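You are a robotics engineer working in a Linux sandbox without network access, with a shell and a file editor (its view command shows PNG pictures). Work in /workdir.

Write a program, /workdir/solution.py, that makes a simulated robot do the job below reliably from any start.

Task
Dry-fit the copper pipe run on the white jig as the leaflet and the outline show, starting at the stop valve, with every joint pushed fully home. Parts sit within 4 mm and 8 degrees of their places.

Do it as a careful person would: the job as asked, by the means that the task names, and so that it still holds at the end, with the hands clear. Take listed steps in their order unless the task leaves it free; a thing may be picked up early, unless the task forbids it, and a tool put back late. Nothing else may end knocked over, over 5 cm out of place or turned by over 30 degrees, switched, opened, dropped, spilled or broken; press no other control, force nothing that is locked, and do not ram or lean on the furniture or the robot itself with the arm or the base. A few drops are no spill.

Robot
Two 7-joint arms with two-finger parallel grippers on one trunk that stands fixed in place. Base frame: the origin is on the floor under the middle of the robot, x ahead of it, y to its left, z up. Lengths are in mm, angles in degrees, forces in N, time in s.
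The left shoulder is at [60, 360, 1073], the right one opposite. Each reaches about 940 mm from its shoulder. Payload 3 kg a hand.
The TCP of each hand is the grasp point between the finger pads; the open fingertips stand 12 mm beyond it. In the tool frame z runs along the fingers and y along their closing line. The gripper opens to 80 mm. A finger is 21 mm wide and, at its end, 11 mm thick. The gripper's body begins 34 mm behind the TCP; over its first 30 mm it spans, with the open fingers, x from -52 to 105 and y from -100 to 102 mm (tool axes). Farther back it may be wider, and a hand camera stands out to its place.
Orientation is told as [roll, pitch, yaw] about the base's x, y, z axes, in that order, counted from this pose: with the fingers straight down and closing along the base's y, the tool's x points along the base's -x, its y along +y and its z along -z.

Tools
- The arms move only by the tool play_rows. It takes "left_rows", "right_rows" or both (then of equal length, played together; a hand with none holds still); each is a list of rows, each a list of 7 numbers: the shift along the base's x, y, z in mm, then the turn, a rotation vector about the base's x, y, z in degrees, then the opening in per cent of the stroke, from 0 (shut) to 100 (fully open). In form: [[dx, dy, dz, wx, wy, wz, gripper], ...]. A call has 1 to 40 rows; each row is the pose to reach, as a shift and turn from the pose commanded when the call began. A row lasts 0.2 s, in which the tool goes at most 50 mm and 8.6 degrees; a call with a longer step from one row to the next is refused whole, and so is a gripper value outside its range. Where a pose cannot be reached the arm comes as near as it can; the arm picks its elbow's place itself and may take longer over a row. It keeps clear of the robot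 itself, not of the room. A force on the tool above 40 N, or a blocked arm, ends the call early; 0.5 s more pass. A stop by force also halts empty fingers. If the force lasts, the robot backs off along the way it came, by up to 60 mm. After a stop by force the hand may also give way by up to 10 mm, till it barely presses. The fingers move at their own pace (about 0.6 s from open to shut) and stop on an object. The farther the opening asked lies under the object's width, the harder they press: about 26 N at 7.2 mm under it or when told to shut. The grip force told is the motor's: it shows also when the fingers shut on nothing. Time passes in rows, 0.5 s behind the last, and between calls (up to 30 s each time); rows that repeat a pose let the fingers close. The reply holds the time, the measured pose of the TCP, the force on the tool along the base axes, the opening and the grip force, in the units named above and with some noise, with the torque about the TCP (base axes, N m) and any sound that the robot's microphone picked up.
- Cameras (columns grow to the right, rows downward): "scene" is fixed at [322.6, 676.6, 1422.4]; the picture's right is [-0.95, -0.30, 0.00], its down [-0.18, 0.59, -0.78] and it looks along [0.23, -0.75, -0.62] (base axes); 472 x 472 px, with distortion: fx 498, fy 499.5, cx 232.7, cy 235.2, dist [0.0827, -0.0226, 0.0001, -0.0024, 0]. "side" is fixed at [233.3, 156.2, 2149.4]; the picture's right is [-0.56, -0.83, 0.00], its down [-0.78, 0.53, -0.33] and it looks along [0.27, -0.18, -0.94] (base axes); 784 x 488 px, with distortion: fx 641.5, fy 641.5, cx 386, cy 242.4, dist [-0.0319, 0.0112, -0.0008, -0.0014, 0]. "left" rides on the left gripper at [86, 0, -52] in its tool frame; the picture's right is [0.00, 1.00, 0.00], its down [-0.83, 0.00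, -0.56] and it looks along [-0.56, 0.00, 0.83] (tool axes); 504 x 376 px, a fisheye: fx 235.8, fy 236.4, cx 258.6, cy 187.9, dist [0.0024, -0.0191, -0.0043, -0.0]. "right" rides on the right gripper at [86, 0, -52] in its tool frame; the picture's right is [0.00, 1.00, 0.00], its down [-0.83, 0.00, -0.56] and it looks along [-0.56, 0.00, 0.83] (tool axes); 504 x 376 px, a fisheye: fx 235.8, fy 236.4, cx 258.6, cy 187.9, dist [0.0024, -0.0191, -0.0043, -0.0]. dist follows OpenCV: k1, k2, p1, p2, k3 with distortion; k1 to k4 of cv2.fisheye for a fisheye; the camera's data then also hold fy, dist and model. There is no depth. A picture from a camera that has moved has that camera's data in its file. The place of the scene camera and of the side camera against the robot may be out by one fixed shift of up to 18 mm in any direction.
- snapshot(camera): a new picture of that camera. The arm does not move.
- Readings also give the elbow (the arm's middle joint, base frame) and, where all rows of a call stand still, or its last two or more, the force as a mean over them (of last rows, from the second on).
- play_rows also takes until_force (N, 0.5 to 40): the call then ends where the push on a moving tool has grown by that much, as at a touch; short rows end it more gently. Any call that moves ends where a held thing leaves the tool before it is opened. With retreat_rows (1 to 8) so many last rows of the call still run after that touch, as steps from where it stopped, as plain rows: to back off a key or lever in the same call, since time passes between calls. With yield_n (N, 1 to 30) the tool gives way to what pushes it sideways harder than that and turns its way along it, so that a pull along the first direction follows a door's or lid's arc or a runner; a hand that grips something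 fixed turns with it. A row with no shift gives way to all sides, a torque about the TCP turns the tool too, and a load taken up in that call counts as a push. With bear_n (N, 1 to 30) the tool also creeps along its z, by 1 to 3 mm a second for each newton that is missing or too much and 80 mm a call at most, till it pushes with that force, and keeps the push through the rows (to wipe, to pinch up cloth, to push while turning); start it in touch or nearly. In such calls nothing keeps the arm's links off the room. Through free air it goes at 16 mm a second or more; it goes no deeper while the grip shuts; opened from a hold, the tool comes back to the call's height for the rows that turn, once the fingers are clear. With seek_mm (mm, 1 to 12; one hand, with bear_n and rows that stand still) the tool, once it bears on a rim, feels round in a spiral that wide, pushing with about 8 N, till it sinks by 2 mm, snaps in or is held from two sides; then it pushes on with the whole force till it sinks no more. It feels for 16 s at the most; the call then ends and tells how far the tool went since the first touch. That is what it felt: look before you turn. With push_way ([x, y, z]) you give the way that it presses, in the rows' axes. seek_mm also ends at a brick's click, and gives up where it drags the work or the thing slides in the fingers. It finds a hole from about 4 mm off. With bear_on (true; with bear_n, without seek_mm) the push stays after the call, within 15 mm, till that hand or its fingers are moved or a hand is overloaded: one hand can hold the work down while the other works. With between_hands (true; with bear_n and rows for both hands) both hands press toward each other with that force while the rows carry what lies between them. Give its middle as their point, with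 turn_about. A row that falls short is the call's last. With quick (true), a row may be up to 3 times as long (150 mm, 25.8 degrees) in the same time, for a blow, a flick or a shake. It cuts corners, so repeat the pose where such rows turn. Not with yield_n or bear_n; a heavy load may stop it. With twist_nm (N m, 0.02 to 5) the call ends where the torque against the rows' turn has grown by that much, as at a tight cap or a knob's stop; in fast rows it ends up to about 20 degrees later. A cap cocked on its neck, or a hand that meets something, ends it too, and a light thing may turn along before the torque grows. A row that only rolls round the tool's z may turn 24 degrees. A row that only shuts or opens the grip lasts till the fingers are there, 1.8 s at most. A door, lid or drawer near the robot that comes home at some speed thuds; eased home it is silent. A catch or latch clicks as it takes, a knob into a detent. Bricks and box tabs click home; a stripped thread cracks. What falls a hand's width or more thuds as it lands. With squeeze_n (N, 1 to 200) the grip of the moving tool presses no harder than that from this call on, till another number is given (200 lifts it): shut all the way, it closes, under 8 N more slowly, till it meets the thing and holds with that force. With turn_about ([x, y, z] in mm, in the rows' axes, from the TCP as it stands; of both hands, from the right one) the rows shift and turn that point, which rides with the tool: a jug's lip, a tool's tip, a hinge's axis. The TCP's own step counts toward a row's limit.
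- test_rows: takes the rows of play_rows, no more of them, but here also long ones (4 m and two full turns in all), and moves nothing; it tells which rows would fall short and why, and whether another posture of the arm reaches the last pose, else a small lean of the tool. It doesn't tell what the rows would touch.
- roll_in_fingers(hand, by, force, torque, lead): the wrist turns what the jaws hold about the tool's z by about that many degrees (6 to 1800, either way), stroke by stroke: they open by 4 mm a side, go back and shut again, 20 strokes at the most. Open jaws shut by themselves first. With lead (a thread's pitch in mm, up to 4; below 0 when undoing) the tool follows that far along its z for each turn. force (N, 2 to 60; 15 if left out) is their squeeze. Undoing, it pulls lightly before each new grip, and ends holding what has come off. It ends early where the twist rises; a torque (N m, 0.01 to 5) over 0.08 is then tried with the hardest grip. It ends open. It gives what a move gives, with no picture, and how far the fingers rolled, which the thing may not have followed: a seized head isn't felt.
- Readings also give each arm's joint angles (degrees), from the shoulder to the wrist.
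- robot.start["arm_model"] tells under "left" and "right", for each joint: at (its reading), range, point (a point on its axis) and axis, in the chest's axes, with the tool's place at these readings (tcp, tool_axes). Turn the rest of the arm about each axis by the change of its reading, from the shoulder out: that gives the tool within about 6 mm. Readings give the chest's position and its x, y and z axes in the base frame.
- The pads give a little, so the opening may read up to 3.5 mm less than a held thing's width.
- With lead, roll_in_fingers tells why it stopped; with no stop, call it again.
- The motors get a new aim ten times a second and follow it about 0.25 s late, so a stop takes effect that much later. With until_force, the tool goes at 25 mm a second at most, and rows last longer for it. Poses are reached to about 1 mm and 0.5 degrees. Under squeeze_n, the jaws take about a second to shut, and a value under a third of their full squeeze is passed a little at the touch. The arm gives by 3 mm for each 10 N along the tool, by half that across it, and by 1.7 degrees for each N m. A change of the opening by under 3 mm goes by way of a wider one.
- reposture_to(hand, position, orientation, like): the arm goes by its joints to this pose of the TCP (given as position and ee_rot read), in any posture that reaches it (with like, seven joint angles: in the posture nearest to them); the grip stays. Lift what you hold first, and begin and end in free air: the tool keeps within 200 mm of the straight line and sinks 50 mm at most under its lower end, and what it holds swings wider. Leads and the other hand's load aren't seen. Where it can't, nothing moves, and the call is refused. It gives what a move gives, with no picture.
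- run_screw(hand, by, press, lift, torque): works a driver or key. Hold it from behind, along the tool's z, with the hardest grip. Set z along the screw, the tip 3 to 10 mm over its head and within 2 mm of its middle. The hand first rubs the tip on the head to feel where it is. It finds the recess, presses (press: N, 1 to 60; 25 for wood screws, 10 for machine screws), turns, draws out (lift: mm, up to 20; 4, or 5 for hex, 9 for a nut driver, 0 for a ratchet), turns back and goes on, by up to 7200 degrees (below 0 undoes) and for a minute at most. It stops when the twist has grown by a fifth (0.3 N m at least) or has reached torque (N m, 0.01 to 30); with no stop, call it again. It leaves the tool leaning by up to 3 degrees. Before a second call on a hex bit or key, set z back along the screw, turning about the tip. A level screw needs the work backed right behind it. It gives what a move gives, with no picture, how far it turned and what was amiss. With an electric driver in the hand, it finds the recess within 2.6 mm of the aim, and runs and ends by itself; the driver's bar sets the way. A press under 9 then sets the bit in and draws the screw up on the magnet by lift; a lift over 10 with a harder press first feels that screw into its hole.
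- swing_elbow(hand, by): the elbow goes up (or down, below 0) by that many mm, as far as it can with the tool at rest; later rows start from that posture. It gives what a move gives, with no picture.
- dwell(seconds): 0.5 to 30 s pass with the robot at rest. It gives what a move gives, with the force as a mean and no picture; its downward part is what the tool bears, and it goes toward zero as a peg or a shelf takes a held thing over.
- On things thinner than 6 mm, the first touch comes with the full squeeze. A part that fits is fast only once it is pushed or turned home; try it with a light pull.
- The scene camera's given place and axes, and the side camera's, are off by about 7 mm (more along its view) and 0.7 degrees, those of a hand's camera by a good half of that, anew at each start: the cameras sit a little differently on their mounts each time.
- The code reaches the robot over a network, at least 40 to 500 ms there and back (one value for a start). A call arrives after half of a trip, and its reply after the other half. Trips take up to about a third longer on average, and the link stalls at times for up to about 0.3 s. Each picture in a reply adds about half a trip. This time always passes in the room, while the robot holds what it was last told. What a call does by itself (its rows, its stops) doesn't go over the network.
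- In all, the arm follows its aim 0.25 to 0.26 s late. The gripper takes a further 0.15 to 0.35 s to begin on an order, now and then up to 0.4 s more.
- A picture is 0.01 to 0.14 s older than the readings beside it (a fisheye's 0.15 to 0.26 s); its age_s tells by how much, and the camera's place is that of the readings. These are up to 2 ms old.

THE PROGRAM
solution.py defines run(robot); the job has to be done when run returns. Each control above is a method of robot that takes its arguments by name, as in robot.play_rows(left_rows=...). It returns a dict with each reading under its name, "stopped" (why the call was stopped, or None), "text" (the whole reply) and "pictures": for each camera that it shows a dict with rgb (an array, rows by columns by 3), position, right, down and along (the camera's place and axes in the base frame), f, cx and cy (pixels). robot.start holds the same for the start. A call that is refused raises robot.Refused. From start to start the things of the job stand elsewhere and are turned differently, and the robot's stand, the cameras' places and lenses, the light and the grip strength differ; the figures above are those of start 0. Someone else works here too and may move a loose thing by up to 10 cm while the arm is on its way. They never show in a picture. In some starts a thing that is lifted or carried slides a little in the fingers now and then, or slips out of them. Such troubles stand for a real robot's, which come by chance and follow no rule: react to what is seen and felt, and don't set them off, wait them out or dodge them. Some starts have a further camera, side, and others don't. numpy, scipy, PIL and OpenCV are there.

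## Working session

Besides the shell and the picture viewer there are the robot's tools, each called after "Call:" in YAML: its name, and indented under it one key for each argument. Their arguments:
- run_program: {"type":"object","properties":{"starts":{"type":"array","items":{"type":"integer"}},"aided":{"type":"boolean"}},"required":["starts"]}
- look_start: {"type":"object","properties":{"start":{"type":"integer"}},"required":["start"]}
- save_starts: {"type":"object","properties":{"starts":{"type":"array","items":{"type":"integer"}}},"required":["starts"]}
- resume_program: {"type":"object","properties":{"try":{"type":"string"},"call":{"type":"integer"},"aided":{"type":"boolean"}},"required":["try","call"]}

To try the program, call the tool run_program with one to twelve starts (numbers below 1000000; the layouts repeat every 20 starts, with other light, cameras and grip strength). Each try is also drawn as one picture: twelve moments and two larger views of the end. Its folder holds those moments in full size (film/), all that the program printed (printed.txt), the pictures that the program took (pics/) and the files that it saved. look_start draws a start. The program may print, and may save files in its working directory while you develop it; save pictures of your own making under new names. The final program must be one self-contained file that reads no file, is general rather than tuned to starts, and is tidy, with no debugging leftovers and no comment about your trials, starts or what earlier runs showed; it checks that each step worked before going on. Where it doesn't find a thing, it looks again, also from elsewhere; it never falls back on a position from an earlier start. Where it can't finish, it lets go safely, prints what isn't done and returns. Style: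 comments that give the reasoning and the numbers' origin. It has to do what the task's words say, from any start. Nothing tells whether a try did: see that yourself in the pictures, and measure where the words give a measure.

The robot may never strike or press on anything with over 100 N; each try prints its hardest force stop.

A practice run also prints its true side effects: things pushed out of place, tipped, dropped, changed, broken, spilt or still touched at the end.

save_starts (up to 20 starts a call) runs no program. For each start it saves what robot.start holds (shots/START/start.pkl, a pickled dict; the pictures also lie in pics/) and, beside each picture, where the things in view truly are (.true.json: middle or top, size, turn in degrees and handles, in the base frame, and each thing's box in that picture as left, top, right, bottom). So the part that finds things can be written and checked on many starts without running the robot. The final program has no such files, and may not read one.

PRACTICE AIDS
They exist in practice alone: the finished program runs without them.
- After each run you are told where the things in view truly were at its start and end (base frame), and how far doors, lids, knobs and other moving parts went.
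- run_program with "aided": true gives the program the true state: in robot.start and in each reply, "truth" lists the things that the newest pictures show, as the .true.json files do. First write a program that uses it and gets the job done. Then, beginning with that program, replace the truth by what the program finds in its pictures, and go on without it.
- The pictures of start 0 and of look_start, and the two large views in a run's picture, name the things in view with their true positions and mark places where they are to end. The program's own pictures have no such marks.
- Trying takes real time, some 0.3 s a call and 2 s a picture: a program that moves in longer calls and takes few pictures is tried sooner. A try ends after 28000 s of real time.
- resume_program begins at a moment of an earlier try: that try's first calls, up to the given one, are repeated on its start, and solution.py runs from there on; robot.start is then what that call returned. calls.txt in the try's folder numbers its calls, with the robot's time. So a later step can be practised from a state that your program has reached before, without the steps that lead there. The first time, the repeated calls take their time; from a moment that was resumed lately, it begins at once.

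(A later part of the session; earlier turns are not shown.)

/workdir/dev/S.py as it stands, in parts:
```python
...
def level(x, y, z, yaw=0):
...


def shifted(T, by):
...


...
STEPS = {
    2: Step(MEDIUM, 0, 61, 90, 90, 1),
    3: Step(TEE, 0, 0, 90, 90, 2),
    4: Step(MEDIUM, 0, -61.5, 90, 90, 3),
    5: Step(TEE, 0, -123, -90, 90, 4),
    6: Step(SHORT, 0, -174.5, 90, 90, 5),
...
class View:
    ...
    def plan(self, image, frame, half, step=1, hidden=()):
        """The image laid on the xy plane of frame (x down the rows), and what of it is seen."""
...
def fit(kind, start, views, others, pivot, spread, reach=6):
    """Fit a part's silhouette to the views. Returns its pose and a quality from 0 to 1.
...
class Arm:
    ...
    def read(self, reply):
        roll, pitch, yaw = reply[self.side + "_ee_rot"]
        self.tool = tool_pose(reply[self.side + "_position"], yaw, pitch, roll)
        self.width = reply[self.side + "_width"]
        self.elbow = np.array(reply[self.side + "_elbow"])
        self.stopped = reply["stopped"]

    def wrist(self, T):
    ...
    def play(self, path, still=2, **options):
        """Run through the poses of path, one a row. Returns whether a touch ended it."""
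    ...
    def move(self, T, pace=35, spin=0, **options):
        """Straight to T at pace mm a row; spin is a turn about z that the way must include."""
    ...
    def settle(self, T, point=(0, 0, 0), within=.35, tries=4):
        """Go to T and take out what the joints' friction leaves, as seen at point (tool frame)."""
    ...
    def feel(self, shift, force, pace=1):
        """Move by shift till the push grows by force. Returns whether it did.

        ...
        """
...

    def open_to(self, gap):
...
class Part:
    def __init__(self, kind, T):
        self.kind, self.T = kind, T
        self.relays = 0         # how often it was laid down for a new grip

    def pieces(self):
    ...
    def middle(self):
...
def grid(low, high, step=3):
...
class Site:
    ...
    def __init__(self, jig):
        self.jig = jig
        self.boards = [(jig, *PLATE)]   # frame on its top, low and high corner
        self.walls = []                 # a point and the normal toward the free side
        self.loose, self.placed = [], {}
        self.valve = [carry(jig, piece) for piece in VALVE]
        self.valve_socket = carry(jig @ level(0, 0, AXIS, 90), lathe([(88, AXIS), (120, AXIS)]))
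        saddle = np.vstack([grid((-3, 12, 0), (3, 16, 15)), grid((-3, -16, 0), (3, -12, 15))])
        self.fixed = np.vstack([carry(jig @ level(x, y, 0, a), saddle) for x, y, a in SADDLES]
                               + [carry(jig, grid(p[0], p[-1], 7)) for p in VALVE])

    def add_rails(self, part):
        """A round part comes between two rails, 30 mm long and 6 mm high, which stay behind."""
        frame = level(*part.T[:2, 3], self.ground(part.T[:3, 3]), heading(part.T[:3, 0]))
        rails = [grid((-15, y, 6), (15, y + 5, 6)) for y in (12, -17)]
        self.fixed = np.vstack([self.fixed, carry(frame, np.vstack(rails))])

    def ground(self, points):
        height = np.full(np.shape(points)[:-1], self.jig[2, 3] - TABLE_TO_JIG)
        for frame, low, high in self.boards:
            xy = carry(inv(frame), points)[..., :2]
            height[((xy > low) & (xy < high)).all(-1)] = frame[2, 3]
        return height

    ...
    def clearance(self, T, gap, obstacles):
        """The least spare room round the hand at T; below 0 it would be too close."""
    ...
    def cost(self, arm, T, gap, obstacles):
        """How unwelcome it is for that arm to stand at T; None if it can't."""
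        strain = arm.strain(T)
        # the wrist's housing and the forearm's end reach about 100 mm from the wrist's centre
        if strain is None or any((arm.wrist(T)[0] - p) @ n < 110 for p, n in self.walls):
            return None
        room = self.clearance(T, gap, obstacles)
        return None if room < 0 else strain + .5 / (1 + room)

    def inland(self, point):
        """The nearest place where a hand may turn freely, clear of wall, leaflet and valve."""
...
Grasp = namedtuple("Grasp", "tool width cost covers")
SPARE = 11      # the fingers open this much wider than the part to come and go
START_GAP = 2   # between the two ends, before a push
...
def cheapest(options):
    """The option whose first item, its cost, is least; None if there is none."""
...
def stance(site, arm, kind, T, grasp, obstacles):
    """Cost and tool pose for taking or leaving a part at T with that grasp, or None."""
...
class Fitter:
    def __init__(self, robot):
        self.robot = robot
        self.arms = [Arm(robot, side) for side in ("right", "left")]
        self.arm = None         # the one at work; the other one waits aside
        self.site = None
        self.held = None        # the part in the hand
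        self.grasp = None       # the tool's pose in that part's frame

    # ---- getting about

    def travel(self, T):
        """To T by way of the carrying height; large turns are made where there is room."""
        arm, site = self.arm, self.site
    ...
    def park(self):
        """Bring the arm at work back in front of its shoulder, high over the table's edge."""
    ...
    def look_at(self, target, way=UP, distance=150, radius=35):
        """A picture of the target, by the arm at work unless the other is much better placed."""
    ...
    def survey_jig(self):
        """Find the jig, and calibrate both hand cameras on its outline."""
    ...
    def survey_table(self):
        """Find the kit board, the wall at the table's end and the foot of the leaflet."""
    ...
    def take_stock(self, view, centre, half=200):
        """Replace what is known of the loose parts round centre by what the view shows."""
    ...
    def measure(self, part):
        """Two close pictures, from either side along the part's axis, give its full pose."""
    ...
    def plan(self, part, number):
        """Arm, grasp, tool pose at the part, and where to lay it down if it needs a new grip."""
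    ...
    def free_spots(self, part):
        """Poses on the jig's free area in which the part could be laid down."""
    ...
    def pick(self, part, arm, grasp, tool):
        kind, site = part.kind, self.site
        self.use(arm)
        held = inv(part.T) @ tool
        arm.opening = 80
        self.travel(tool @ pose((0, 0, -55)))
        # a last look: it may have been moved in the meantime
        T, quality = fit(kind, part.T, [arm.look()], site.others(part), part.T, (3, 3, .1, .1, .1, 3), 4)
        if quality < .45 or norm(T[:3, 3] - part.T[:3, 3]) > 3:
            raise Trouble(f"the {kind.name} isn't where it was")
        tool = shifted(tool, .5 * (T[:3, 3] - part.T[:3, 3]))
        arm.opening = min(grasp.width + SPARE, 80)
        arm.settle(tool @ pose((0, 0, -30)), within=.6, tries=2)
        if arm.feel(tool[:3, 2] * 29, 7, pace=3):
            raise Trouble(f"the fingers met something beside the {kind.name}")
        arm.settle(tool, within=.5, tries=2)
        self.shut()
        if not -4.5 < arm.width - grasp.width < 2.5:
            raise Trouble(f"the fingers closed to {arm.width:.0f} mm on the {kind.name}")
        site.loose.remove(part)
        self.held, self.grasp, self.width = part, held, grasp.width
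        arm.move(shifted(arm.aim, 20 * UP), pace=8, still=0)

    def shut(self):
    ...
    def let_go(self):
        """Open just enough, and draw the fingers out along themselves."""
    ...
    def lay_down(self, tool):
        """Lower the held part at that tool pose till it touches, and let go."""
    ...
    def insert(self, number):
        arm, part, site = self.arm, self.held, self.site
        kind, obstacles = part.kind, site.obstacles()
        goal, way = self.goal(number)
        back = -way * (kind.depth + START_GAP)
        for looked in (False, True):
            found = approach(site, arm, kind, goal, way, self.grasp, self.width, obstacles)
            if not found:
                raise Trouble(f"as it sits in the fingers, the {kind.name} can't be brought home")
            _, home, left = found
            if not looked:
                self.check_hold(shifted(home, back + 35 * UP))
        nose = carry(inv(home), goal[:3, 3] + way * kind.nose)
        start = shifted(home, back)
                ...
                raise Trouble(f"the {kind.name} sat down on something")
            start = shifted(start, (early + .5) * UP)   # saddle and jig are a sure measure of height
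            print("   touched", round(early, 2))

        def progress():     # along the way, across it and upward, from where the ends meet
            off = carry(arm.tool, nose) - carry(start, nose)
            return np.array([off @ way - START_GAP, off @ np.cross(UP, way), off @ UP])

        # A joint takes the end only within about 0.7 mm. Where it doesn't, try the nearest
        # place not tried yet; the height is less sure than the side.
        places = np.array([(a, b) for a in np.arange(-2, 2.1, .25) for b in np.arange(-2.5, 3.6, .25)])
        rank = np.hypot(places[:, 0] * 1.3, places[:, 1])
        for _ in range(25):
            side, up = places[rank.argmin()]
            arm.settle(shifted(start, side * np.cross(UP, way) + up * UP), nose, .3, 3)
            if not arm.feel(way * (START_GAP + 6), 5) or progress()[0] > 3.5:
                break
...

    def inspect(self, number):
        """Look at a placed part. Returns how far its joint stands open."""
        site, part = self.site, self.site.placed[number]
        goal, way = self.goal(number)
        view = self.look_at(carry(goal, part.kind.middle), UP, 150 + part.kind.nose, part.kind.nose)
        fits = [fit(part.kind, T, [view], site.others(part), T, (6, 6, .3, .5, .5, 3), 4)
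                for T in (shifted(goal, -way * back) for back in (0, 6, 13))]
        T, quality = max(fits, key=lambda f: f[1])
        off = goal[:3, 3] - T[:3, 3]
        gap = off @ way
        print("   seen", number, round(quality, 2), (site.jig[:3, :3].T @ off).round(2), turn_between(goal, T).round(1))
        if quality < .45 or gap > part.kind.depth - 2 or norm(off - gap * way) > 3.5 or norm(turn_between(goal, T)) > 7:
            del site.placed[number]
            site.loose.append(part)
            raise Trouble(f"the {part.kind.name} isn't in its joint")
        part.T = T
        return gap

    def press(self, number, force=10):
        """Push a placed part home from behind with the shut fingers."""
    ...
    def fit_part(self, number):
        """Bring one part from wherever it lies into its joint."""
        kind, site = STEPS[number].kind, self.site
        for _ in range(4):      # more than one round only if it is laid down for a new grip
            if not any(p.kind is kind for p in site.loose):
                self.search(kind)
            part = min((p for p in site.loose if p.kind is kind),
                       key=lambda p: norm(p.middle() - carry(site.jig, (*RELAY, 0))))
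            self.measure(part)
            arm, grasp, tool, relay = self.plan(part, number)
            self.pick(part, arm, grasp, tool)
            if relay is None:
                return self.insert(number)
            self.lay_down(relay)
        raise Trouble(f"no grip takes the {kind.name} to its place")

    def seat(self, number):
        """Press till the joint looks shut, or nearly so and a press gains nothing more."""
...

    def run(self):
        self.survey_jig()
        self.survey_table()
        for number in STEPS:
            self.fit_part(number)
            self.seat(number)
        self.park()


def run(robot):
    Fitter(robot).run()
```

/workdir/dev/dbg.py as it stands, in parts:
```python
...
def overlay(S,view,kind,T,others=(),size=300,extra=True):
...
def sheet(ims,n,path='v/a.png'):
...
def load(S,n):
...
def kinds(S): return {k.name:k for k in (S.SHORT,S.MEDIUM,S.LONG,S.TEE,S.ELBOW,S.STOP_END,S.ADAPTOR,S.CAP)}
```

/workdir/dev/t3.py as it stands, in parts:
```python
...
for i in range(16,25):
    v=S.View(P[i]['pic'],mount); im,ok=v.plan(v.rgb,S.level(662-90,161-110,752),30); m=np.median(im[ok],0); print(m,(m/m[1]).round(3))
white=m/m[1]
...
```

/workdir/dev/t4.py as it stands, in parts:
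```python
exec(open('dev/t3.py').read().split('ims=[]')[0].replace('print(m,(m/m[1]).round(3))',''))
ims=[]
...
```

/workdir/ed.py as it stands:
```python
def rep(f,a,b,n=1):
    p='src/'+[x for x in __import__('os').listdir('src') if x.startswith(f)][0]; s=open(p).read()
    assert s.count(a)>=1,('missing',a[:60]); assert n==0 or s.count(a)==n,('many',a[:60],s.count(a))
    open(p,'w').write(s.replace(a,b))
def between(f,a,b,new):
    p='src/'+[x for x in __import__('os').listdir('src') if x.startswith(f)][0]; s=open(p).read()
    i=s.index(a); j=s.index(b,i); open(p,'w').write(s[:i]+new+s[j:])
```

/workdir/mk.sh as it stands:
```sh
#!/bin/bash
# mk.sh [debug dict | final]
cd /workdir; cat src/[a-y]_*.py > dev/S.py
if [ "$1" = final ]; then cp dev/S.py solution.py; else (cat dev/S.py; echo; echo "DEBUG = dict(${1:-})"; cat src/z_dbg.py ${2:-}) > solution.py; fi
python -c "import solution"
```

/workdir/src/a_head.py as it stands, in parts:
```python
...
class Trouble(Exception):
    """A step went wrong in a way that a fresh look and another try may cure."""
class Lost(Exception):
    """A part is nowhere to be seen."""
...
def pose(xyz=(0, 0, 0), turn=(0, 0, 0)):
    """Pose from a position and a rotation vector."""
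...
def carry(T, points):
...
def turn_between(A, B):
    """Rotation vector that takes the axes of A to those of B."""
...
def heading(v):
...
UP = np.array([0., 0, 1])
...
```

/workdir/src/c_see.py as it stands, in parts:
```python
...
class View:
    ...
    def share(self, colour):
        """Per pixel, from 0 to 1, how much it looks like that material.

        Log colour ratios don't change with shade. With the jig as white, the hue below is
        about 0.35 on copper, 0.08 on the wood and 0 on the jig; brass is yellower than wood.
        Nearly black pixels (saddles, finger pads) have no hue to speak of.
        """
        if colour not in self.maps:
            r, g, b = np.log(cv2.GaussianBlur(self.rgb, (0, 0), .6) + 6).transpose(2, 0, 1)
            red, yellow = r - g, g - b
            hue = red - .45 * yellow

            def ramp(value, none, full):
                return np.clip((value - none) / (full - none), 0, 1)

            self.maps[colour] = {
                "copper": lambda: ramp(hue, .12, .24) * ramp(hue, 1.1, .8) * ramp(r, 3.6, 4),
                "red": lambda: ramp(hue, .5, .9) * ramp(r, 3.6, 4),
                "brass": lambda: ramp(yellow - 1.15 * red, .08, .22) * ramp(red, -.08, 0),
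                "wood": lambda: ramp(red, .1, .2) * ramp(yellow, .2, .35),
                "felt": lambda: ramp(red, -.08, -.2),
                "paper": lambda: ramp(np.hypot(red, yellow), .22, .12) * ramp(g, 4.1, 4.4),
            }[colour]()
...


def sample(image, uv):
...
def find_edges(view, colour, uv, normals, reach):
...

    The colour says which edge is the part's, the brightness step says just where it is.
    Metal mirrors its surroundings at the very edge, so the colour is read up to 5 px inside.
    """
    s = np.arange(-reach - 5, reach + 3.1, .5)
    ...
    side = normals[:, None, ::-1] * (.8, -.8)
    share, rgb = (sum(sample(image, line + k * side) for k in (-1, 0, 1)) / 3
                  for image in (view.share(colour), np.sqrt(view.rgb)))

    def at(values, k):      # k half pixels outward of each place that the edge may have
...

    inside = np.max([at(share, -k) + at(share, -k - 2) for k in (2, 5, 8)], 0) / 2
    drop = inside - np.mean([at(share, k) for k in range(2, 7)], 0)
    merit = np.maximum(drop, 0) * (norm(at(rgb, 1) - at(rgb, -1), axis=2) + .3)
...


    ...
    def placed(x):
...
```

```bash
cd /workdir; head -16 runs/013_start4/printed.txt | cut -c1-250; python dev/sf.py 013 $(python - <<'E'
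import pickle
V,L=pickle.load(open('/workdir/runs/013_start4/log.pkl','rb'))
print(*[i for i,e in enumerate(L) if e['who']=='inspect'][::3],*[i for i,e in enumerate(L) if e['who']=='check_hold' and e['reach']==6][::3])
E
)
```

```text
cal [510.0, 106.0, 752.0, 0.0, 0.0, 0.0] [0, 0, 0, 0, 0, 0, 0, 0, 0, 1, 1, 1, 1, 1, 1, 1, 1]
110s survey_jig [8] ([512.5, 111.6, 751.7, 0.0, 0.0, -0.0], [([3.4, 1.7, 4.3, -0.0, 0.4, 0.1], [1.01, 1.0, 0.92]), ([-4.2, 1.0, -1.3, -0.3, -0.0, -0.4], [1.02, 1.0, 0.9])])
130s take_stock [6] long p(598,-453,-3;0.97) short (600,-403,177;0.98) medium(603,-353,-3;0.91) short (596,-504,177;0.92) long p(605,-303,-2;0.86) short (608,-253,-2;0.88) medium(610,-203,-3;0.80) elbow(484,-320,-92;0.81) elbow(401,-316,-92;0.70) tee
130s survey_table [6] ([([50.0, -688.0, -12.0], [0.0, 1.0, 0.0]), ([208.0, -350.0, -12.0], [-0.94, -0.03, 0.34])], [2.6, -462.8, 2.0, 0.0, 0.0, 87.8], array([169., 154.]))
147s measure [1] ('medium pipe', [608.8, -203.0, 764.9, -0.0, -0.0, -2.5], np.float32(0.91), 2)
147s plan [2] (2, 'right', [-39.0, 0.0, 3.4, 0.0, -0.0, 0.0], 'at', [569.9, -201.2, 768.3, -0.0, -0.0, -2.5], 'relay', False)
   fit pick 3 0.95 [0.5, -0.2, -0.0, 0.0, 0.0, 0.0]
166s pick [0] 20.7
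   hold 1.0 0.28 2.3 [-1.3, -0.6, -0.3, -0.1, -0.4, 0.6]
   in [20.55 -0.04  0.35] 0
197s insert [0] 2
   seen 2 0.85 [ 0.5   0.38 -0.01] [ 0.1 -0.   1. ]
214s measure [1] ('tee', [405.3, -226.7, 768.2, 0.0, -0.0, -92.6], np.float32(0.85), 12)
214s plan [0] (3, 'right', [-0.0, 29.0, 3.4, 0.0, -0.0, 90.0], 'at', [434.3, -228.0, 771.6, -0.0, -0.0, -2.6], 'relay', False)
   fit pick 13 0.87 [-0.7, -0.1, 0.0, 0.0, 0.0, 0.2]
234s pick [0] 28.7
8 inspect medium pipe [512.07, 172.29, 766.17, -0.0, -0.08, 90.95] 0.85 rel [-0.34, 0.5, 0.01, -0.0, -0.08, 0.98]
18 inspect tee [514.78, 111.09, 766.12, 0.04, -0.09, 90.15] 0.48 rel [-0.18, -1.93, -0.03, 0.04, -0.09, 0.18]
28 inspect medium pipe [512.24, 50.54, 766.2, -0.01, -0.01, 91.99] 0.86 rel [1.0, 2.56, 0.04, -0.01, -0.01, 2.02]
38 inspect tee [512.87, -10.24, 766.09, 0.09, -0.04, -90.12] 0.7 rel [-0.68, -1.03, -0.07, 0.09, -0.04, -0.09]
4 check_hold medium pipe [448.24, 151.81, 810.89, 0.1, -0.48, 89.59] 1.0 rel [-1.38, -0.57, -0.17, -0.0, -0.48, 0.61]
14 check_hold tee [478.95, 90.45, 811.61, 0.89, -0.37, 90.14] 0.74 rel [1.0, 0.05, -1.16, 0.47, -0.79, 0.05]
24 check_hold medium pipe [449.76, 30.54, 812.14, 0.1, -0.7, 89.34] 1.0 rel [-1.51, -0.42, -0.36, -0.0, -0.5, 0.45]
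34 check_hold tee [545.49, -31.74, 810.16, -0.72, 0.26, -89.61] 0.79 rel [-0.43, 0.24, 0.31, 0.04, 0.92, 0.11]
```

View /workdir/v/a.png

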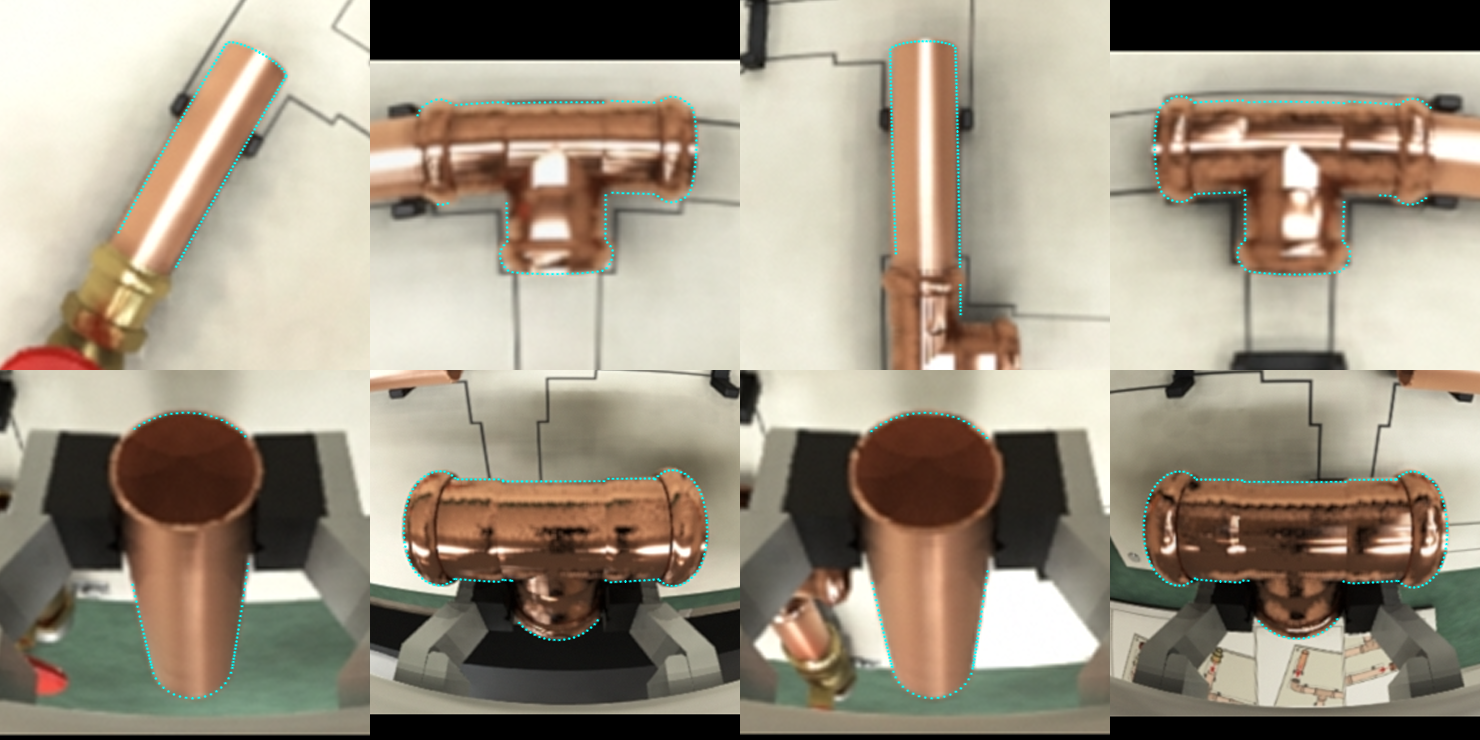

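```bash
cd /workdir; ls runs/013_start4 runs/013_start4/film; python - <<'E'
import sys;sys.path.insert(0,'dev')
import S; from dbg import *
V,L=load(S,'013'); K=kinds(S); ims=[]
for i in (42,43):
    e=L[i]
    for j in e['views']: ims.append(overlay(S,V[j],K[e['kind']],e['T'],size=480,extra=False))
v=V[L[43]['views'][0]]; im,_=v.plan(v.data['rgb'],S.level(*L[43]['T'][:2,3],760,-2.6),60,.25); ims.append(im[:480,:480])
v=V[L[42]['views'][0]]; im,_=v.plan(v.data['rgb'],S.level(*L[43]['T'][:2,3],760,-2.6),60,.25); ims.append(im[:480,:480])
v=V[L[42]['views'][1]]; im,_=v.plan(v.data['rgb'],S.level(*L[43]['T'][:2,3],760,-2.6),60,.25); ims.append(im[:480,:480])
sheet(ims,3)
E
```

```text
runs/013_start4:
calls.txt
film
film.png
log.pkl
pics
printed.txt
solution.py

runs/013_start4/film:
00_0s.png
01_32s.png
02_51s.png
03_77s.png
04_104s.png
05_138s.png
06_165s.png
07_208s.png
08_260s.png
09_323s.png
10_379s.png
11_457s.png
```

View /workdir/v/a.png

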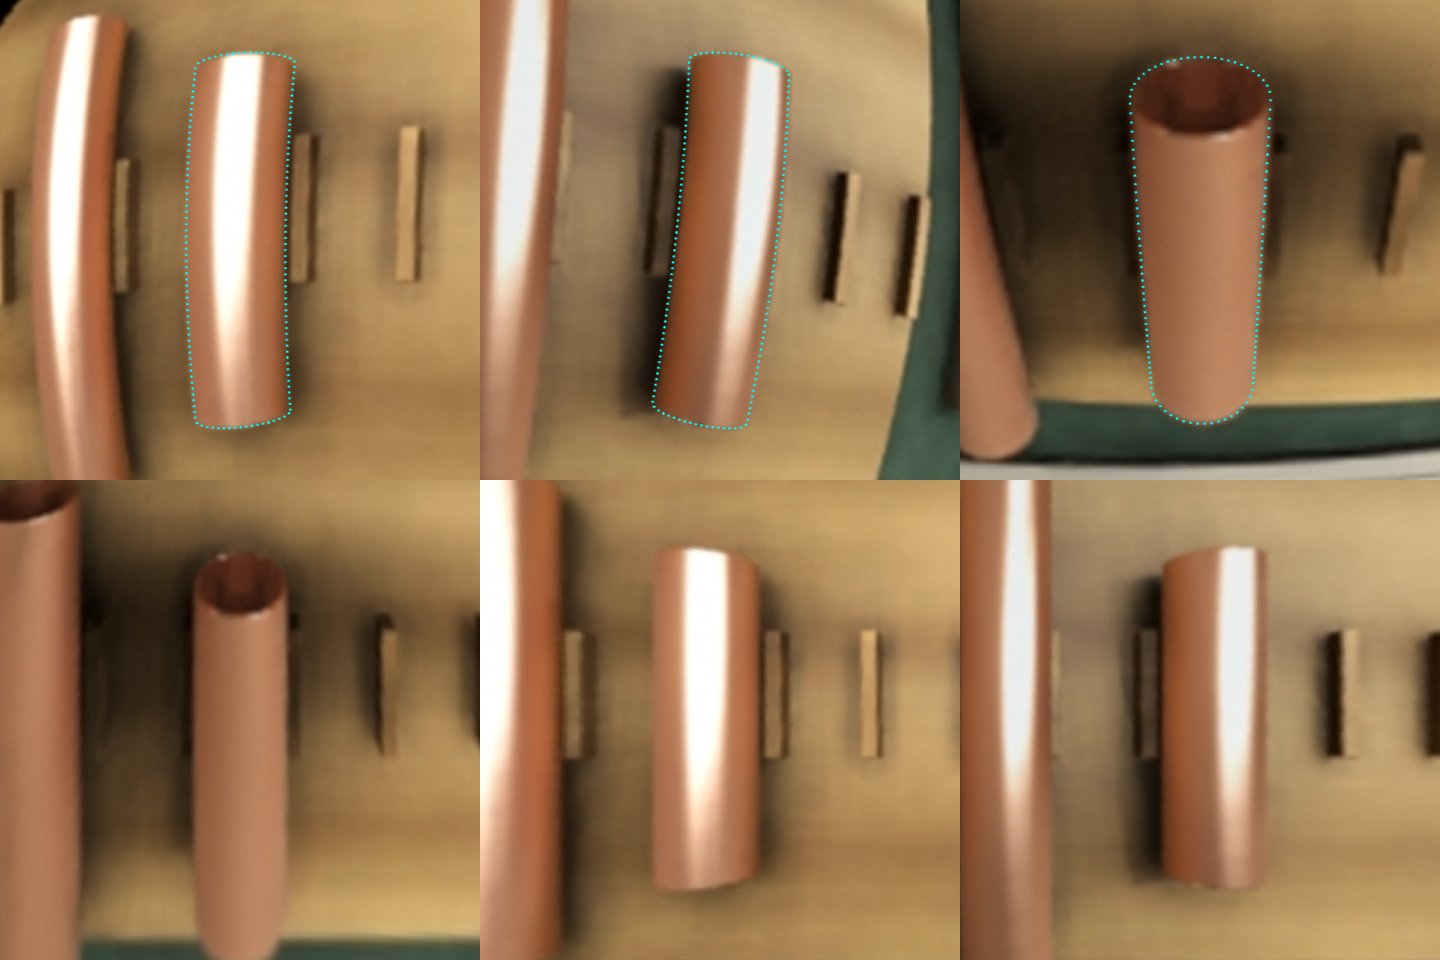

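```bash
cd /workdir; python - <<'E'
import json,glob,numpy as np
np.set_printoptions(precision=0,suppress=True,linewidth=220)
for s in range(20):
    things={}
    for f in glob.glob(f'shots/{s}/pics/*.true.json'):
        for t in json.load(open(f))['things']: things[(t['name'],tuple(t['centre']))]=t
    T=list(things.values()); b=[t for t in T if 'board' in t['name']]
    if not b: print(s,'no board'); continue
    b=b[0]; k=[x for x in b if 'turn' in x][0]; a=np.radians(b[k]); R=np.array([[np.cos(a),np.sin(a)],[-np.sin(a),np.cos(a)]])
    P=sorted([(*(R@(np.array(t['centre'][:2])-b['centre'][:2])),t['name'][0],t[k]-b[k]) for t in T if t['name'].endswith('pipe')])
    O=[(t['name'].split()[-1][:3],(R@(np.array(t['centre'][:2])-b['centre'][:2])).round().astype(int).tolist()) for t in T if t['name'].split()[-1] in ('end','adaptor','cap')]
    print(s,b['size'][:2],' '.join(f'{p[2]}{p[0]:.0f},{p[1]:.0f}' for p in P),'|',' '.join(f'{n}{x},{y}' for n,(x,y) in sorted(O)))
E
```

```text
Traceback (most recent call last):
  File "<stdin>", line 9, in <module>
IndexError: list index out of range
```

```bash
cd /workdir; python - <<'E'
import json,glob,numpy as np
print(json.load(open(glob.glob('shots/0/pics/*scene*.true.json')[0]))['things'][0])
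for s in range(20):
    things={}
    for f in glob.glob(f'shots/{s}/pics/*.true.json'):
        for t in json.load(open(f))['things']: things[(t['name'],tuple(t['centre']))]=t
    T=list(things.values()); b=[t for t in T if 'board' in t['name']]
    if not b: print(s,'no board'); continue
    b=b[0]; k=[x for x in b if x not in ('name','centre','size') and isinstance(b[x],(int,float))][0]; a=np.radians(b[k]); R=np.array([[np.cos(a),np.sin(a)],[-np.sin(a),np.cos(a)]])
    P=sorted([(*(R@(np.array(t['centre'][:2])-b['centre'][:2])),t['name'][0],t[k]-b[k]) for t in T if t['name'].endswith('pipe')])
    O=[(t['name'].split()[-1][:3],(R@(np.array(t['centre'][:2])-b['centre'][:2])).round().astype(int).tolist()) for t in T if t['name'].split()[-1] in ('end','adaptor','cap')]
    print(s,b['size'][:2],' '.join(f'{p[2]}{p[0]:.0f},{p[1]:.0f}' for p in P),'|',' '.join(f'{n}{x},{y}' for n,(x,y) in sorted(O)))
E
```

```text
{'name': 'medium copper pipe', 'centre': [726.0, -328.0, 765.0], 'size': [22.0, 22.0, 96.0], 'yaw': -90.0, 'tilt': 90, 'foot_top_z': [754.0, 776.0], 'box': [175, 154, 214, 169]}
0 [340.0, 305.0] m-150,88 s-100,88 l-50,88 m0,88 s50,88 l100,88 s150,88 | ada66,-99 cap132,-105 end66,-24 end132,-25
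1 [340.0, 305.0] m-149,89 s-100,89 l-49,88 m0,88 s51,87 l101,87 s150,86 | ada65,-99 cap131,-106 end66,-25 end132,-26
2 no board
3 [340.0, 305.0] m-150,87 s-100,88 l-51,88 m-0,87 s50,88 l100,88 s150,87 | ada66,-98 cap131,-105 end66,-25 end131,-25
4 [340.0, 305.0] m-151,87 s-101,88 l-51,87 m-1,88 s49,89 l99,89 s149,90 | ada67,-98 cap134,-103 end66,-24 end132,-23
5 no board
6 no board
7 [340.0, 305.0] m-150,89 s-99,89 l-50,89 m0,88 s50,88 l101,88 s151,88 | ada65,-98 cap131,-105 end66,-24 end132,-25
8 [340.0, 305.0] m-151,87 s-100,88 l-50,88 m-0,88 s50,88 l100,88 s150,89 | ada66,-98 cap132,-104 end66,-24 end132,-23
9 [340.0, 305.0] m-151,87 s-101,88 l-51,87 m-1,88 s49,88 l99,88 s149,88 | ada65,-99 cap132,-105 end66,-25 end132,-24
10 [340.0, 305.0] m-150,88 s-100,88 l-50,88 m0,88 s50,88 l100,89 s150,89 | ada67,-98 cap133,-104 end67,-24 end133,-24
11 [340.0, 305.0] m-149,90 s-100,89 l-50,89 m0,88 s50,88 l100,87 s150,87 | ada65,-99 cap131,-105 end65,-25 end132,-25
12 [340.0, 305.0] m-151,87 s-101,88 l-51,88 m-1,89 s49,89 l99,89 s149,90 | ada67,-97 cap133,-104 end66,-23 end132,-23
13 [340.0, 305.0] m-150,87 s-100,88 l-50,87 m-0,88 s50,88 l100,89 s150,88 | ada66,-99 cap133,-104 end66,-25 end132,-23
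14 no board
15 no board
16 [340.0, 305.0] m-149,89 s-99,89 l-49,89 m1,88 s51,88 l101,88 s151,87 | ada66,-98 cap131,-106 end66,-24 end132,-26
17 [340.0, 305.0] m-149,90 s-98,89 l-49,89 m1,88 s51,88 l101,87 s151,87 | ada66,-99 cap132,-106 end66,-24 end132,-25
18 no board
19 [340.0, 305.0] m-150,88 s-100,88 l-50,88 m0,87 s50,88 l101,87 s150,87 | ada65,-99 cap131,-106 end65,-25 end131,-25
```

```bash
cd /workdir; cat > dev/t7.py <<'E'
exec(open('dev/t3.py').read().split('ims=[]')[0].replace('print(m,(m/m[1]).round(3))','0'))
ims=[]
for c,ids in (((614,-394.7),(29,30)),((539.2,-395.1),(31,32)),((533.4,-460),(33,34)),((725.9,-279.8),(35,36))):
    for i in ids:
        im,_=V[i].plan(V[i].data['rgb'],S.level(*c,760),45,.25); im=np.ascontiguousarray(im[:360,:360]); im=(255*(im/255)**.7).astype(np.uint8)
        for k in range(-40,41,10): cv2.line(im,(0,180+4*k),(8 if k else 20,180+4*k),(0,255,255)); cv2.line(im,(180+4*k,0),(180+4*k,8 if k else 20),(0,255,255))
        ims.append(im); print(i,V[i].place[:3,3].round())
sheet(ims,4)
E
python dev/t7.py
```

```text
29 [ 602. -396.  896.]
30 [ 521. -394.  855.]
31 [ 525. -394.  898.]
32 [ 447. -392.  856.]
33 [ 502. -433.  900.]
34 [ 461. -442.  874.]
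35 [ 694. -242.  897.]
36 [ 617. -243.  849.]
```

View /workdir/v/a.png

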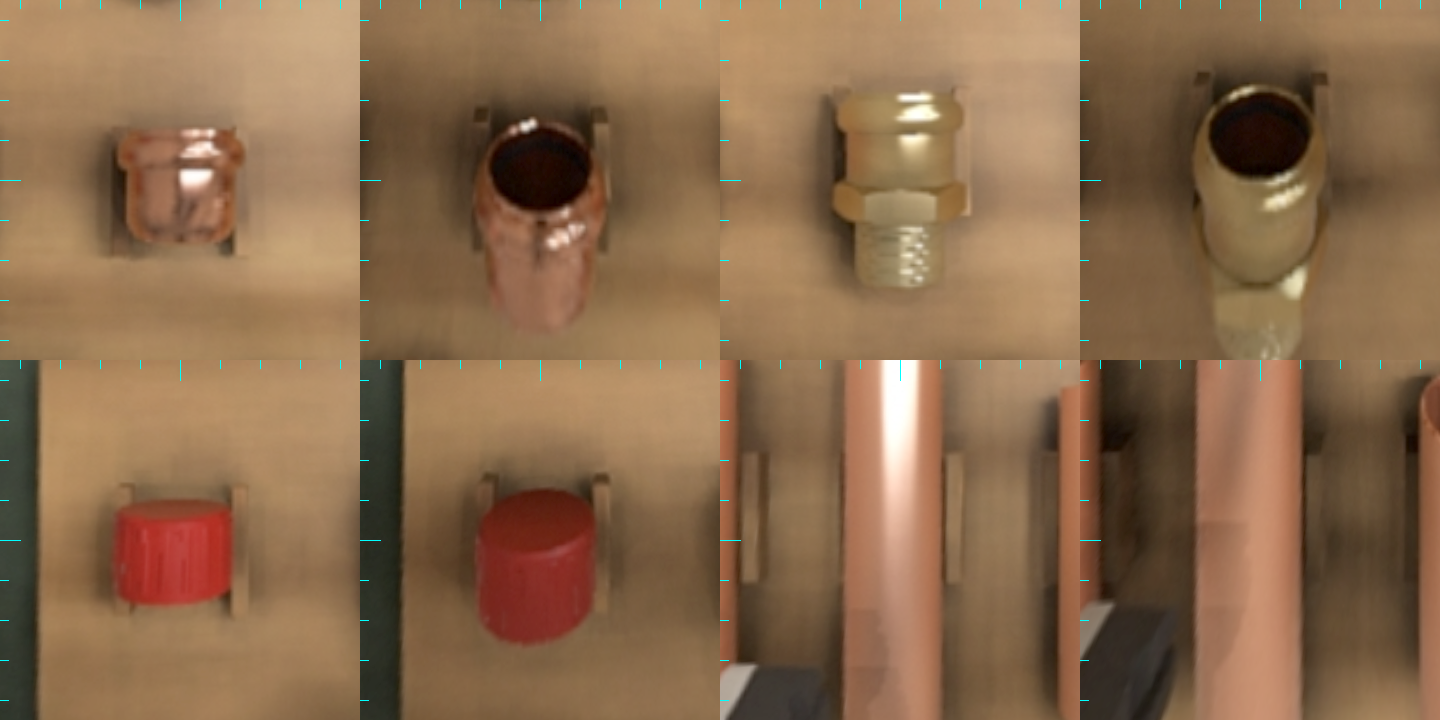

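```bash
cd /workdir; python - <<'E'
from ed import *
between('f','    def add_rails','    def ground','''    def add_rails(self, part):
        """A round part comes between two rails, 32 mm long and 6 mm high, which stay behind.

        They sit up to 7 mm off the part's middle; a pipe's toward the middle of the board.
        """
        frame = level(*part.T[:2, 3], self.ground(part.T[:3, 3]), heading(part.T[:3, 0]))
        inward = np.sign(carry(inv(frame), self.boards[-1][0][:3, 3])[0])
        ends = sorted((23 * inward, -(11 if part.kind.is_pipe else 23) * inward))
        rails = [grid((ends[0], y, 6), (ends[1], y + 5, 6)) for y in (12, -17)]
        self.fixed = np.vstack([self.fixed, carry(frame, np.vstack(rails))])

''')
rep('f','''        self.relays = 0         # how often it was laid down for a new grip
''','''        self.relays = 0         # how often it was laid down for a new grip
''')
rep('f','''        self.loose, self.placed = [], {}
''','''        self.loose, self.placed = [], {}
        self.misses = []                # tool poses at which a grasp failed
''')
rep('f','''        room = self.clearance(T, gap, obstacles)
        return None if room < 0 else strain + .5 / (1 + room)
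''','''        room = self.clearance(T, gap, obstacles)
        missed = sum(norm(T[:3, 3] - M[:3, 3]) < 2 and norm(turn_between(T, M)) < 15 for M in self.misses)
        return None if room < 0 else strain + .5 / (1 + room) + 2 * missed
''')
rep('c','''                "wood": lambda''','''                "warm": lambda: ramp(red + .5 * yellow, .12, .26),
                "wood": lambda''')
rep('c','''    Metal mirrors its surroundings at the very edge, so the colour is read up to 5 px inside.
''','''    Metal mirrors its surroundings at the very edge, so the colour is read up to 5 px inside;
    the edge itself need only be warm, which the jig's printed line is not.
''')
rep('c','''    share, rgb = (sum(sample(image, line + k * side) for k in (-1, 0, 1)) / 3
                  for image in (view.share(colour), np.sqrt(view.rgb)))
''','''    share, warm, rgb = (sum(sample(image, line + k * side) for k in (-1, 0, 1)) / 3
                        for image in (view.share(colour), view.share("warm"), np.sqrt(view.rgb)))
''')
rep('c','''    drop = inside - np''','''    inside *= np.min([at(warm, -k) for k in (2, 4, 6)], 0)
    drop = inside - np''')
E
./mk.sh; python dev/sf.py 013 8 18 28 38 4 14 24 34;  python dev/t3.py | tail -18 | awk 'NR%3==0'
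```

```text
8 inspect medium pipe [512.15, 172.2, 766.16, -0.0, -0.07, 90.71] 0.94 rel [-0.44, 0.42, 0.0, -0.0, -0.07, 0.74]
18 inspect tee [514.78, 110.99, 766.12, -0.04, -0.09, 90.03] 0.62 rel [-0.28, -1.93, -0.04, -0.04, -0.09, 0.06]
28 inspect medium pipe [512.86, 50.06, 766.15, -0.0, -0.0, 90.37] 0.94 rel [0.51, 1.94, -0.0, -0.0, -0.0, 0.4]
38 inspect tee [513.23, -10.44, 766.02, 0.15, 0.02, -89.96] 0.7 rel [-0.49, -0.67, -0.14, 0.15, 0.02, 0.07]
4 check_hold medium pipe [448.27, 152.55, 810.29, 0.1, -0.67, 89.57] 0.98 rel [-2.12, -0.6, 0.56, -0.0, -0.67, 0.62]
14 check_hold tee [478.95, 90.44, 811.59, 0.85, -0.32, 90.22] 0.75 rel [1.01, 0.09, -1.13, 0.42, -0.75, -0.02]
24 check_hold medium pipe [449.8, 31.45, 811.56, 0.11, -1.04, 89.32] 1.0 rel [-2.39, -0.44, 0.46, -0.0, -0.84, 0.48]
34 check_hold tee [545.5, -31.77, 810.13, -0.69, 0.42, -89.45] 0.76 rel [-0.43, 0.28, 0.32, -0.12, 0.89, -0.05]
tee (25, 26) [606.14, -210.88, 768.89, 0.75, 0.43, -90.05] 0.87 0.12
elbow (27, 28) [522.87, -300.66, 769.34, -0.3, 0.9, -89.86] 0.91 0.11
stop end (29, 30) [613.95, -394.69, 768.91, 0.23, -3.56, 178.57] 0.76 0.07
adaptor (31, 32) [539.14, -395.05, 768.37, 0.15, -2.77, 179.86] 0.68 0.08
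thread cap (33, 34) [533.49, -459.97, 765.88, -0.09, 1.66, -0.07] 0.87 0.06
long pipe (35, 36) [725.93, -279.85, 765.02, 0.01, -0.26, -0.13] 0.89 0.08
```

```bash
cd /workdir; python - <<'E'
import sys;sys.path.insert(0,'dev')
import S; from dbg import *
V,L=load(S,'013'); K=kinds(S); ims=[]
for i in (18,38):
    e=L[i]; v=V[e['views'][0]]; print(v.place[:3,3],v.place[:3,2])
    T,q=S.fit(K[e['kind']],e['start'],[v],e['others'],e['pivot'],e['spread'],e['reach'])
    ims.append(overlay(S,v,K[e['kind']],T,e['others'],size=500,extra=False))
    ims.append(overlay(S,v,K[e['kind']],S.shifted(T,(512.4-T[0,3],0,0)),e['others'],size=500,extra=False))
    ims.append(cv2.resize(v.data['rgb'],(500,500)))
sheet(ims,3)
E
```

```text
[500.94750104 108.13320742 946.08142338] [-0.56072869 -0.00551585 -0.82798123]
[523.91100427  -8.57595784 947.39497299] [ 0.56362964  0.01384113 -0.82591165]
```

View /workdir/v/a.png

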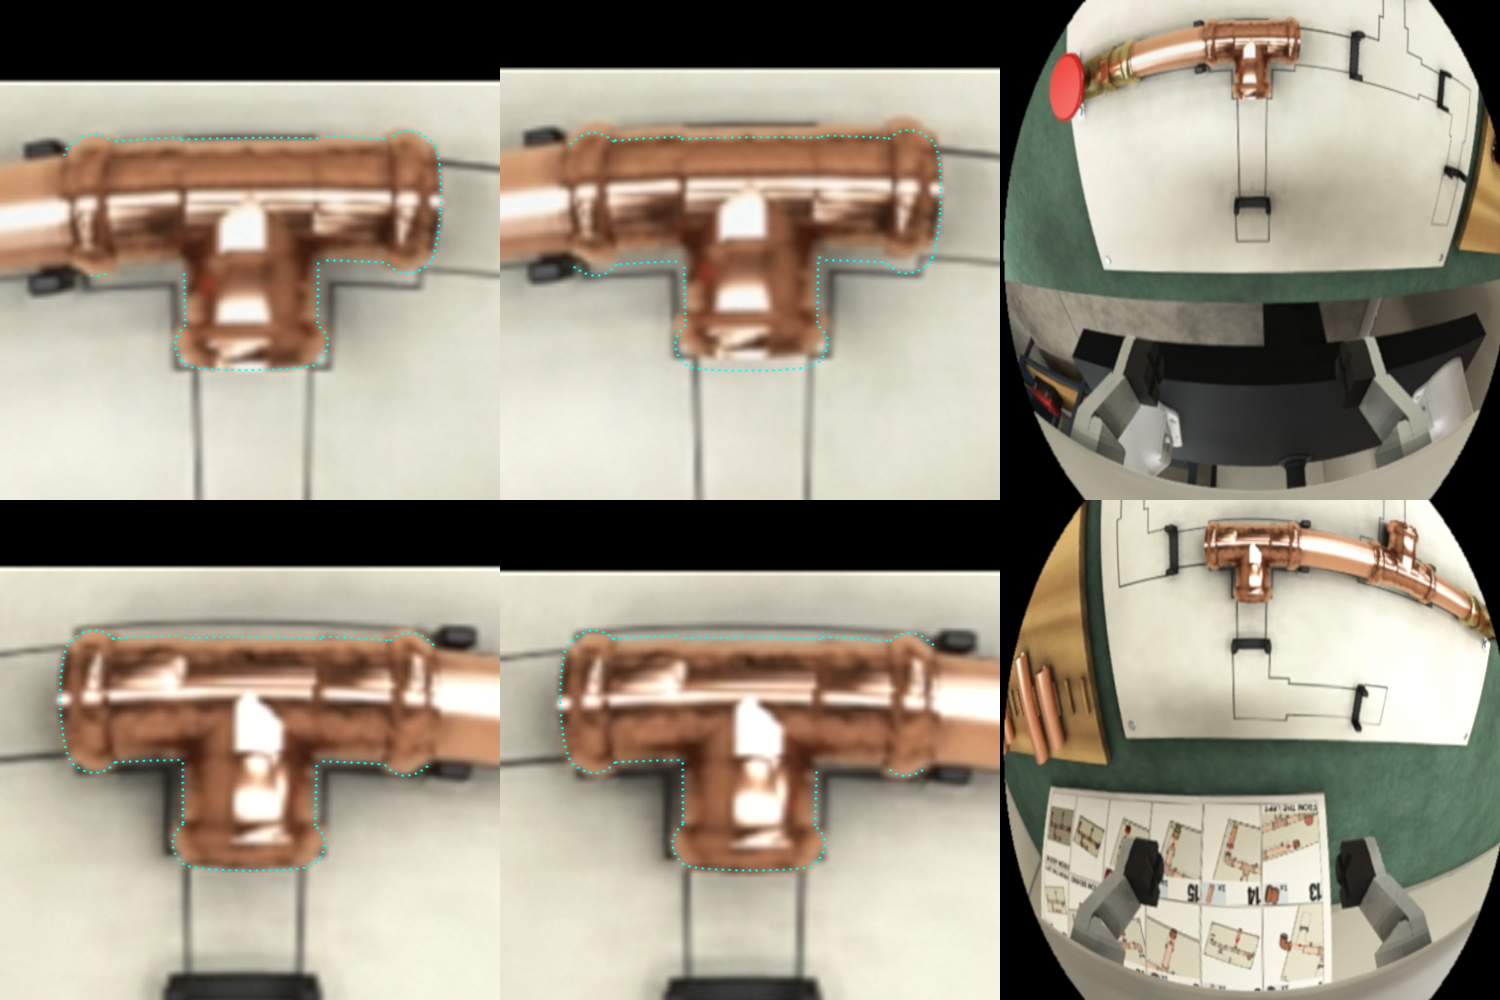

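```bash
cd /workdir; python - <<'E'
from ed import *
rep('e','''        self.stopped = reply["stopped"]
''','''        self.force = np.array(reply.get(self.side + "_mean force", reply[self.side + "_force"]))
        self.stopped = reply["stopped"]
''')
rep('h','''        if arm.feel(tool[:3, 2] * 29, 7, pace=3):
            raise Trouble(f"the fingers met something beside the {kind.name}")
        arm.settle(tool, within=.5, tries=2)
        self.shut()
        if not -4.5 < arm.width - grasp.width < 2.5:
            raise Trouble(f"the fingers closed to {arm.width:.0f} mm on the {kind.name}")
''','''        blocked = arm.feel(tool[:3, 2] * 29, 7, pace=3)
        if not blocked:
            arm.settle(tool, within=.5, tries=2)
            self.shut()
        if blocked or not -4.5 < arm.width - grasp.width < 2.5:
            site.misses.append(tool)
            arm.open_to(min(grasp.width + SPARE, 80))
            arm.move(arm.aim @ pose((0, 0, -32)), pace=10, still=0)
            raise Trouble(f"the fingers met something beside the {kind.name}")
''')
between('h','        # A joint takes the end only','    def inspect(','''        def push(to, *forces):
            """Push till the end is that deep; ease off sideways where a stop comes before."""
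            for force in forces:
                if not arm.feel(way * (to - progress()[0]), force):
                    return
                arm.play([arm.aim])
                sideways = arm.force - rest - way * ((arm.force - rest) @ way)
                print("      stop", force, progress().round(2), (site.jig[:3, :3].T @ (arm.force - rest)).round(1))
                if norm(sideways) > 2:      # the arm gives by 0.15 to 0.3 mm for each N
                    arm.play([shifted(arm.aim, .15 * sideways)], still=0)

        # A joint takes the end only within about 0.7 mm. Where it doesn't, try the nearest
        # place not tried yet; the height is less sure than the side.
        places = np.array([(a, b) for a in np.arange(-2.5, 2.6, .25) for b in np.arange(-2.5, 3.6, .25)])
        rank = np.hypot(places[:, 0] * 1.3, places[:, 1])
        for _ in range(14):
            side, up = places[rank.argmin()]
            arm.settle(shifted(start, side * np.cross(UP, way) + up * UP), nose, .3, 3)
            rest = arm.force
            push(7, 5, 6)
            if progress()[0] > 4.5:
                break
            print("   blocked", progress().round(2), side, up)
            rank[norm(places - progress()[1:], axis=1) < .8] += 5
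            rank[norm(places - (side, up), axis=1) < .4] += 1
            arm.move(shifted(arm.aim, -way * (progress()[0] + START_GAP)), still=0)
        else:
            raise Trouble(f"the {kind.name} didn't find the joint")
        # It is in: on to the stop, or as far as the fingers may go.
        end = kind.depth - left if left else kind.depth + 5
        for force in (8, 10):
            if progress()[0] < min(end, kind.depth) - .3:
                push(end, force)
        print("   in", progress().round(2), left)
        arm.move(shifted(arm.aim, -way * max(0, (rest - arm.force) @ way - 2) * .15), still=0)
        self.let_go()
        site.loose.remove(part)
        part.T = goal
        site.placed[number] = part

''')
rep('h','''        back = -way * (kind.depth + START_GAP)
''','''        back, rest = -way * (kind.depth + START_GAP), np.zeros(3)
''')
between('h','    def run(self):','def run(robot)','''    def recover(self):
        """After a trouble: empty the hand, and look afresh at what the trouble may have moved."""
        arm, site = self.arm, self.site
        spot = self.focus
        if self.held and arm.width > self.width - 6:
            obstacles, part = site.obstacles(), self.held
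            grasp = Grasp(self.grasp, self.width, 0, False)
            place = cheapest(found for T in self.free_spots(part)
                             if (found := stance(site, arm, part.kind, T, grasp, obstacles)))
            if not place:
                raise Lost(f"there is no room to lay the {part.kind.name} down")
            self.lay_down(place[1])
            spot = part.middle()
        self.held = None
        spot = np.r_[spot[:2], site.jig[2, 3]]
        self.take_stock(self.look_at(spot, UP, 290, 160), spot)

    def assemble(self):
        """Always work on the first step that isn't known to be done."""
        site, troubles = self.site, Counter()
        while waiting := [n for n in STEPS if n not in self.seated]:
            number = waiting[0]
            try:
                if troubles[number] and self.upset:
                    self.upset = False
                    self.recover()
                    if STEPS[number].joins in site.placed:
                        self.seated.discard(STEPS[number].joins)
                        continue
                if number not in site.placed:
                    self.fit_part(number)
                self.seat(number)
                self.seated.add(number)
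            except Trouble as trouble:
                print(f"step {number}: {trouble}")
                troubles[number] += 1
                self.upset = True
                if troubles[number] > 5:
                    raise

    def finish(self):
        """Later pushes can ease earlier joints, so press on every end of the run once more.

        Branches come first and the main line last, since a push on a branch tugs at it.
        """
        for number in (13, 9, 16, 11, 7):
            self.press(number)
        for number in STEPS:
            self.inspect(number)

    def run(self):
        self.survey_jig()
        self.survey_table()
        self.assemble()
        self.finish()
        self.park()


''')
rep('h','''        self.grasp = None       # the tool's pose in that part's frame
''','''        self.grasp = None       # the tool's pose in that part's frame
        self.width = 0          # that part's width between the pads
        self.seated = set()     # the steps that were seen to be done
        self.focus = None       # where the part in question was last seen
        self.upset = False      # whether a trouble is still to be cleared up
''')
rep('h','''            self.measure(part)
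''','''            self.focus = part.middle()
            self.measure(part)
''')
E
./mk.sh
```

```text
(no output)
```

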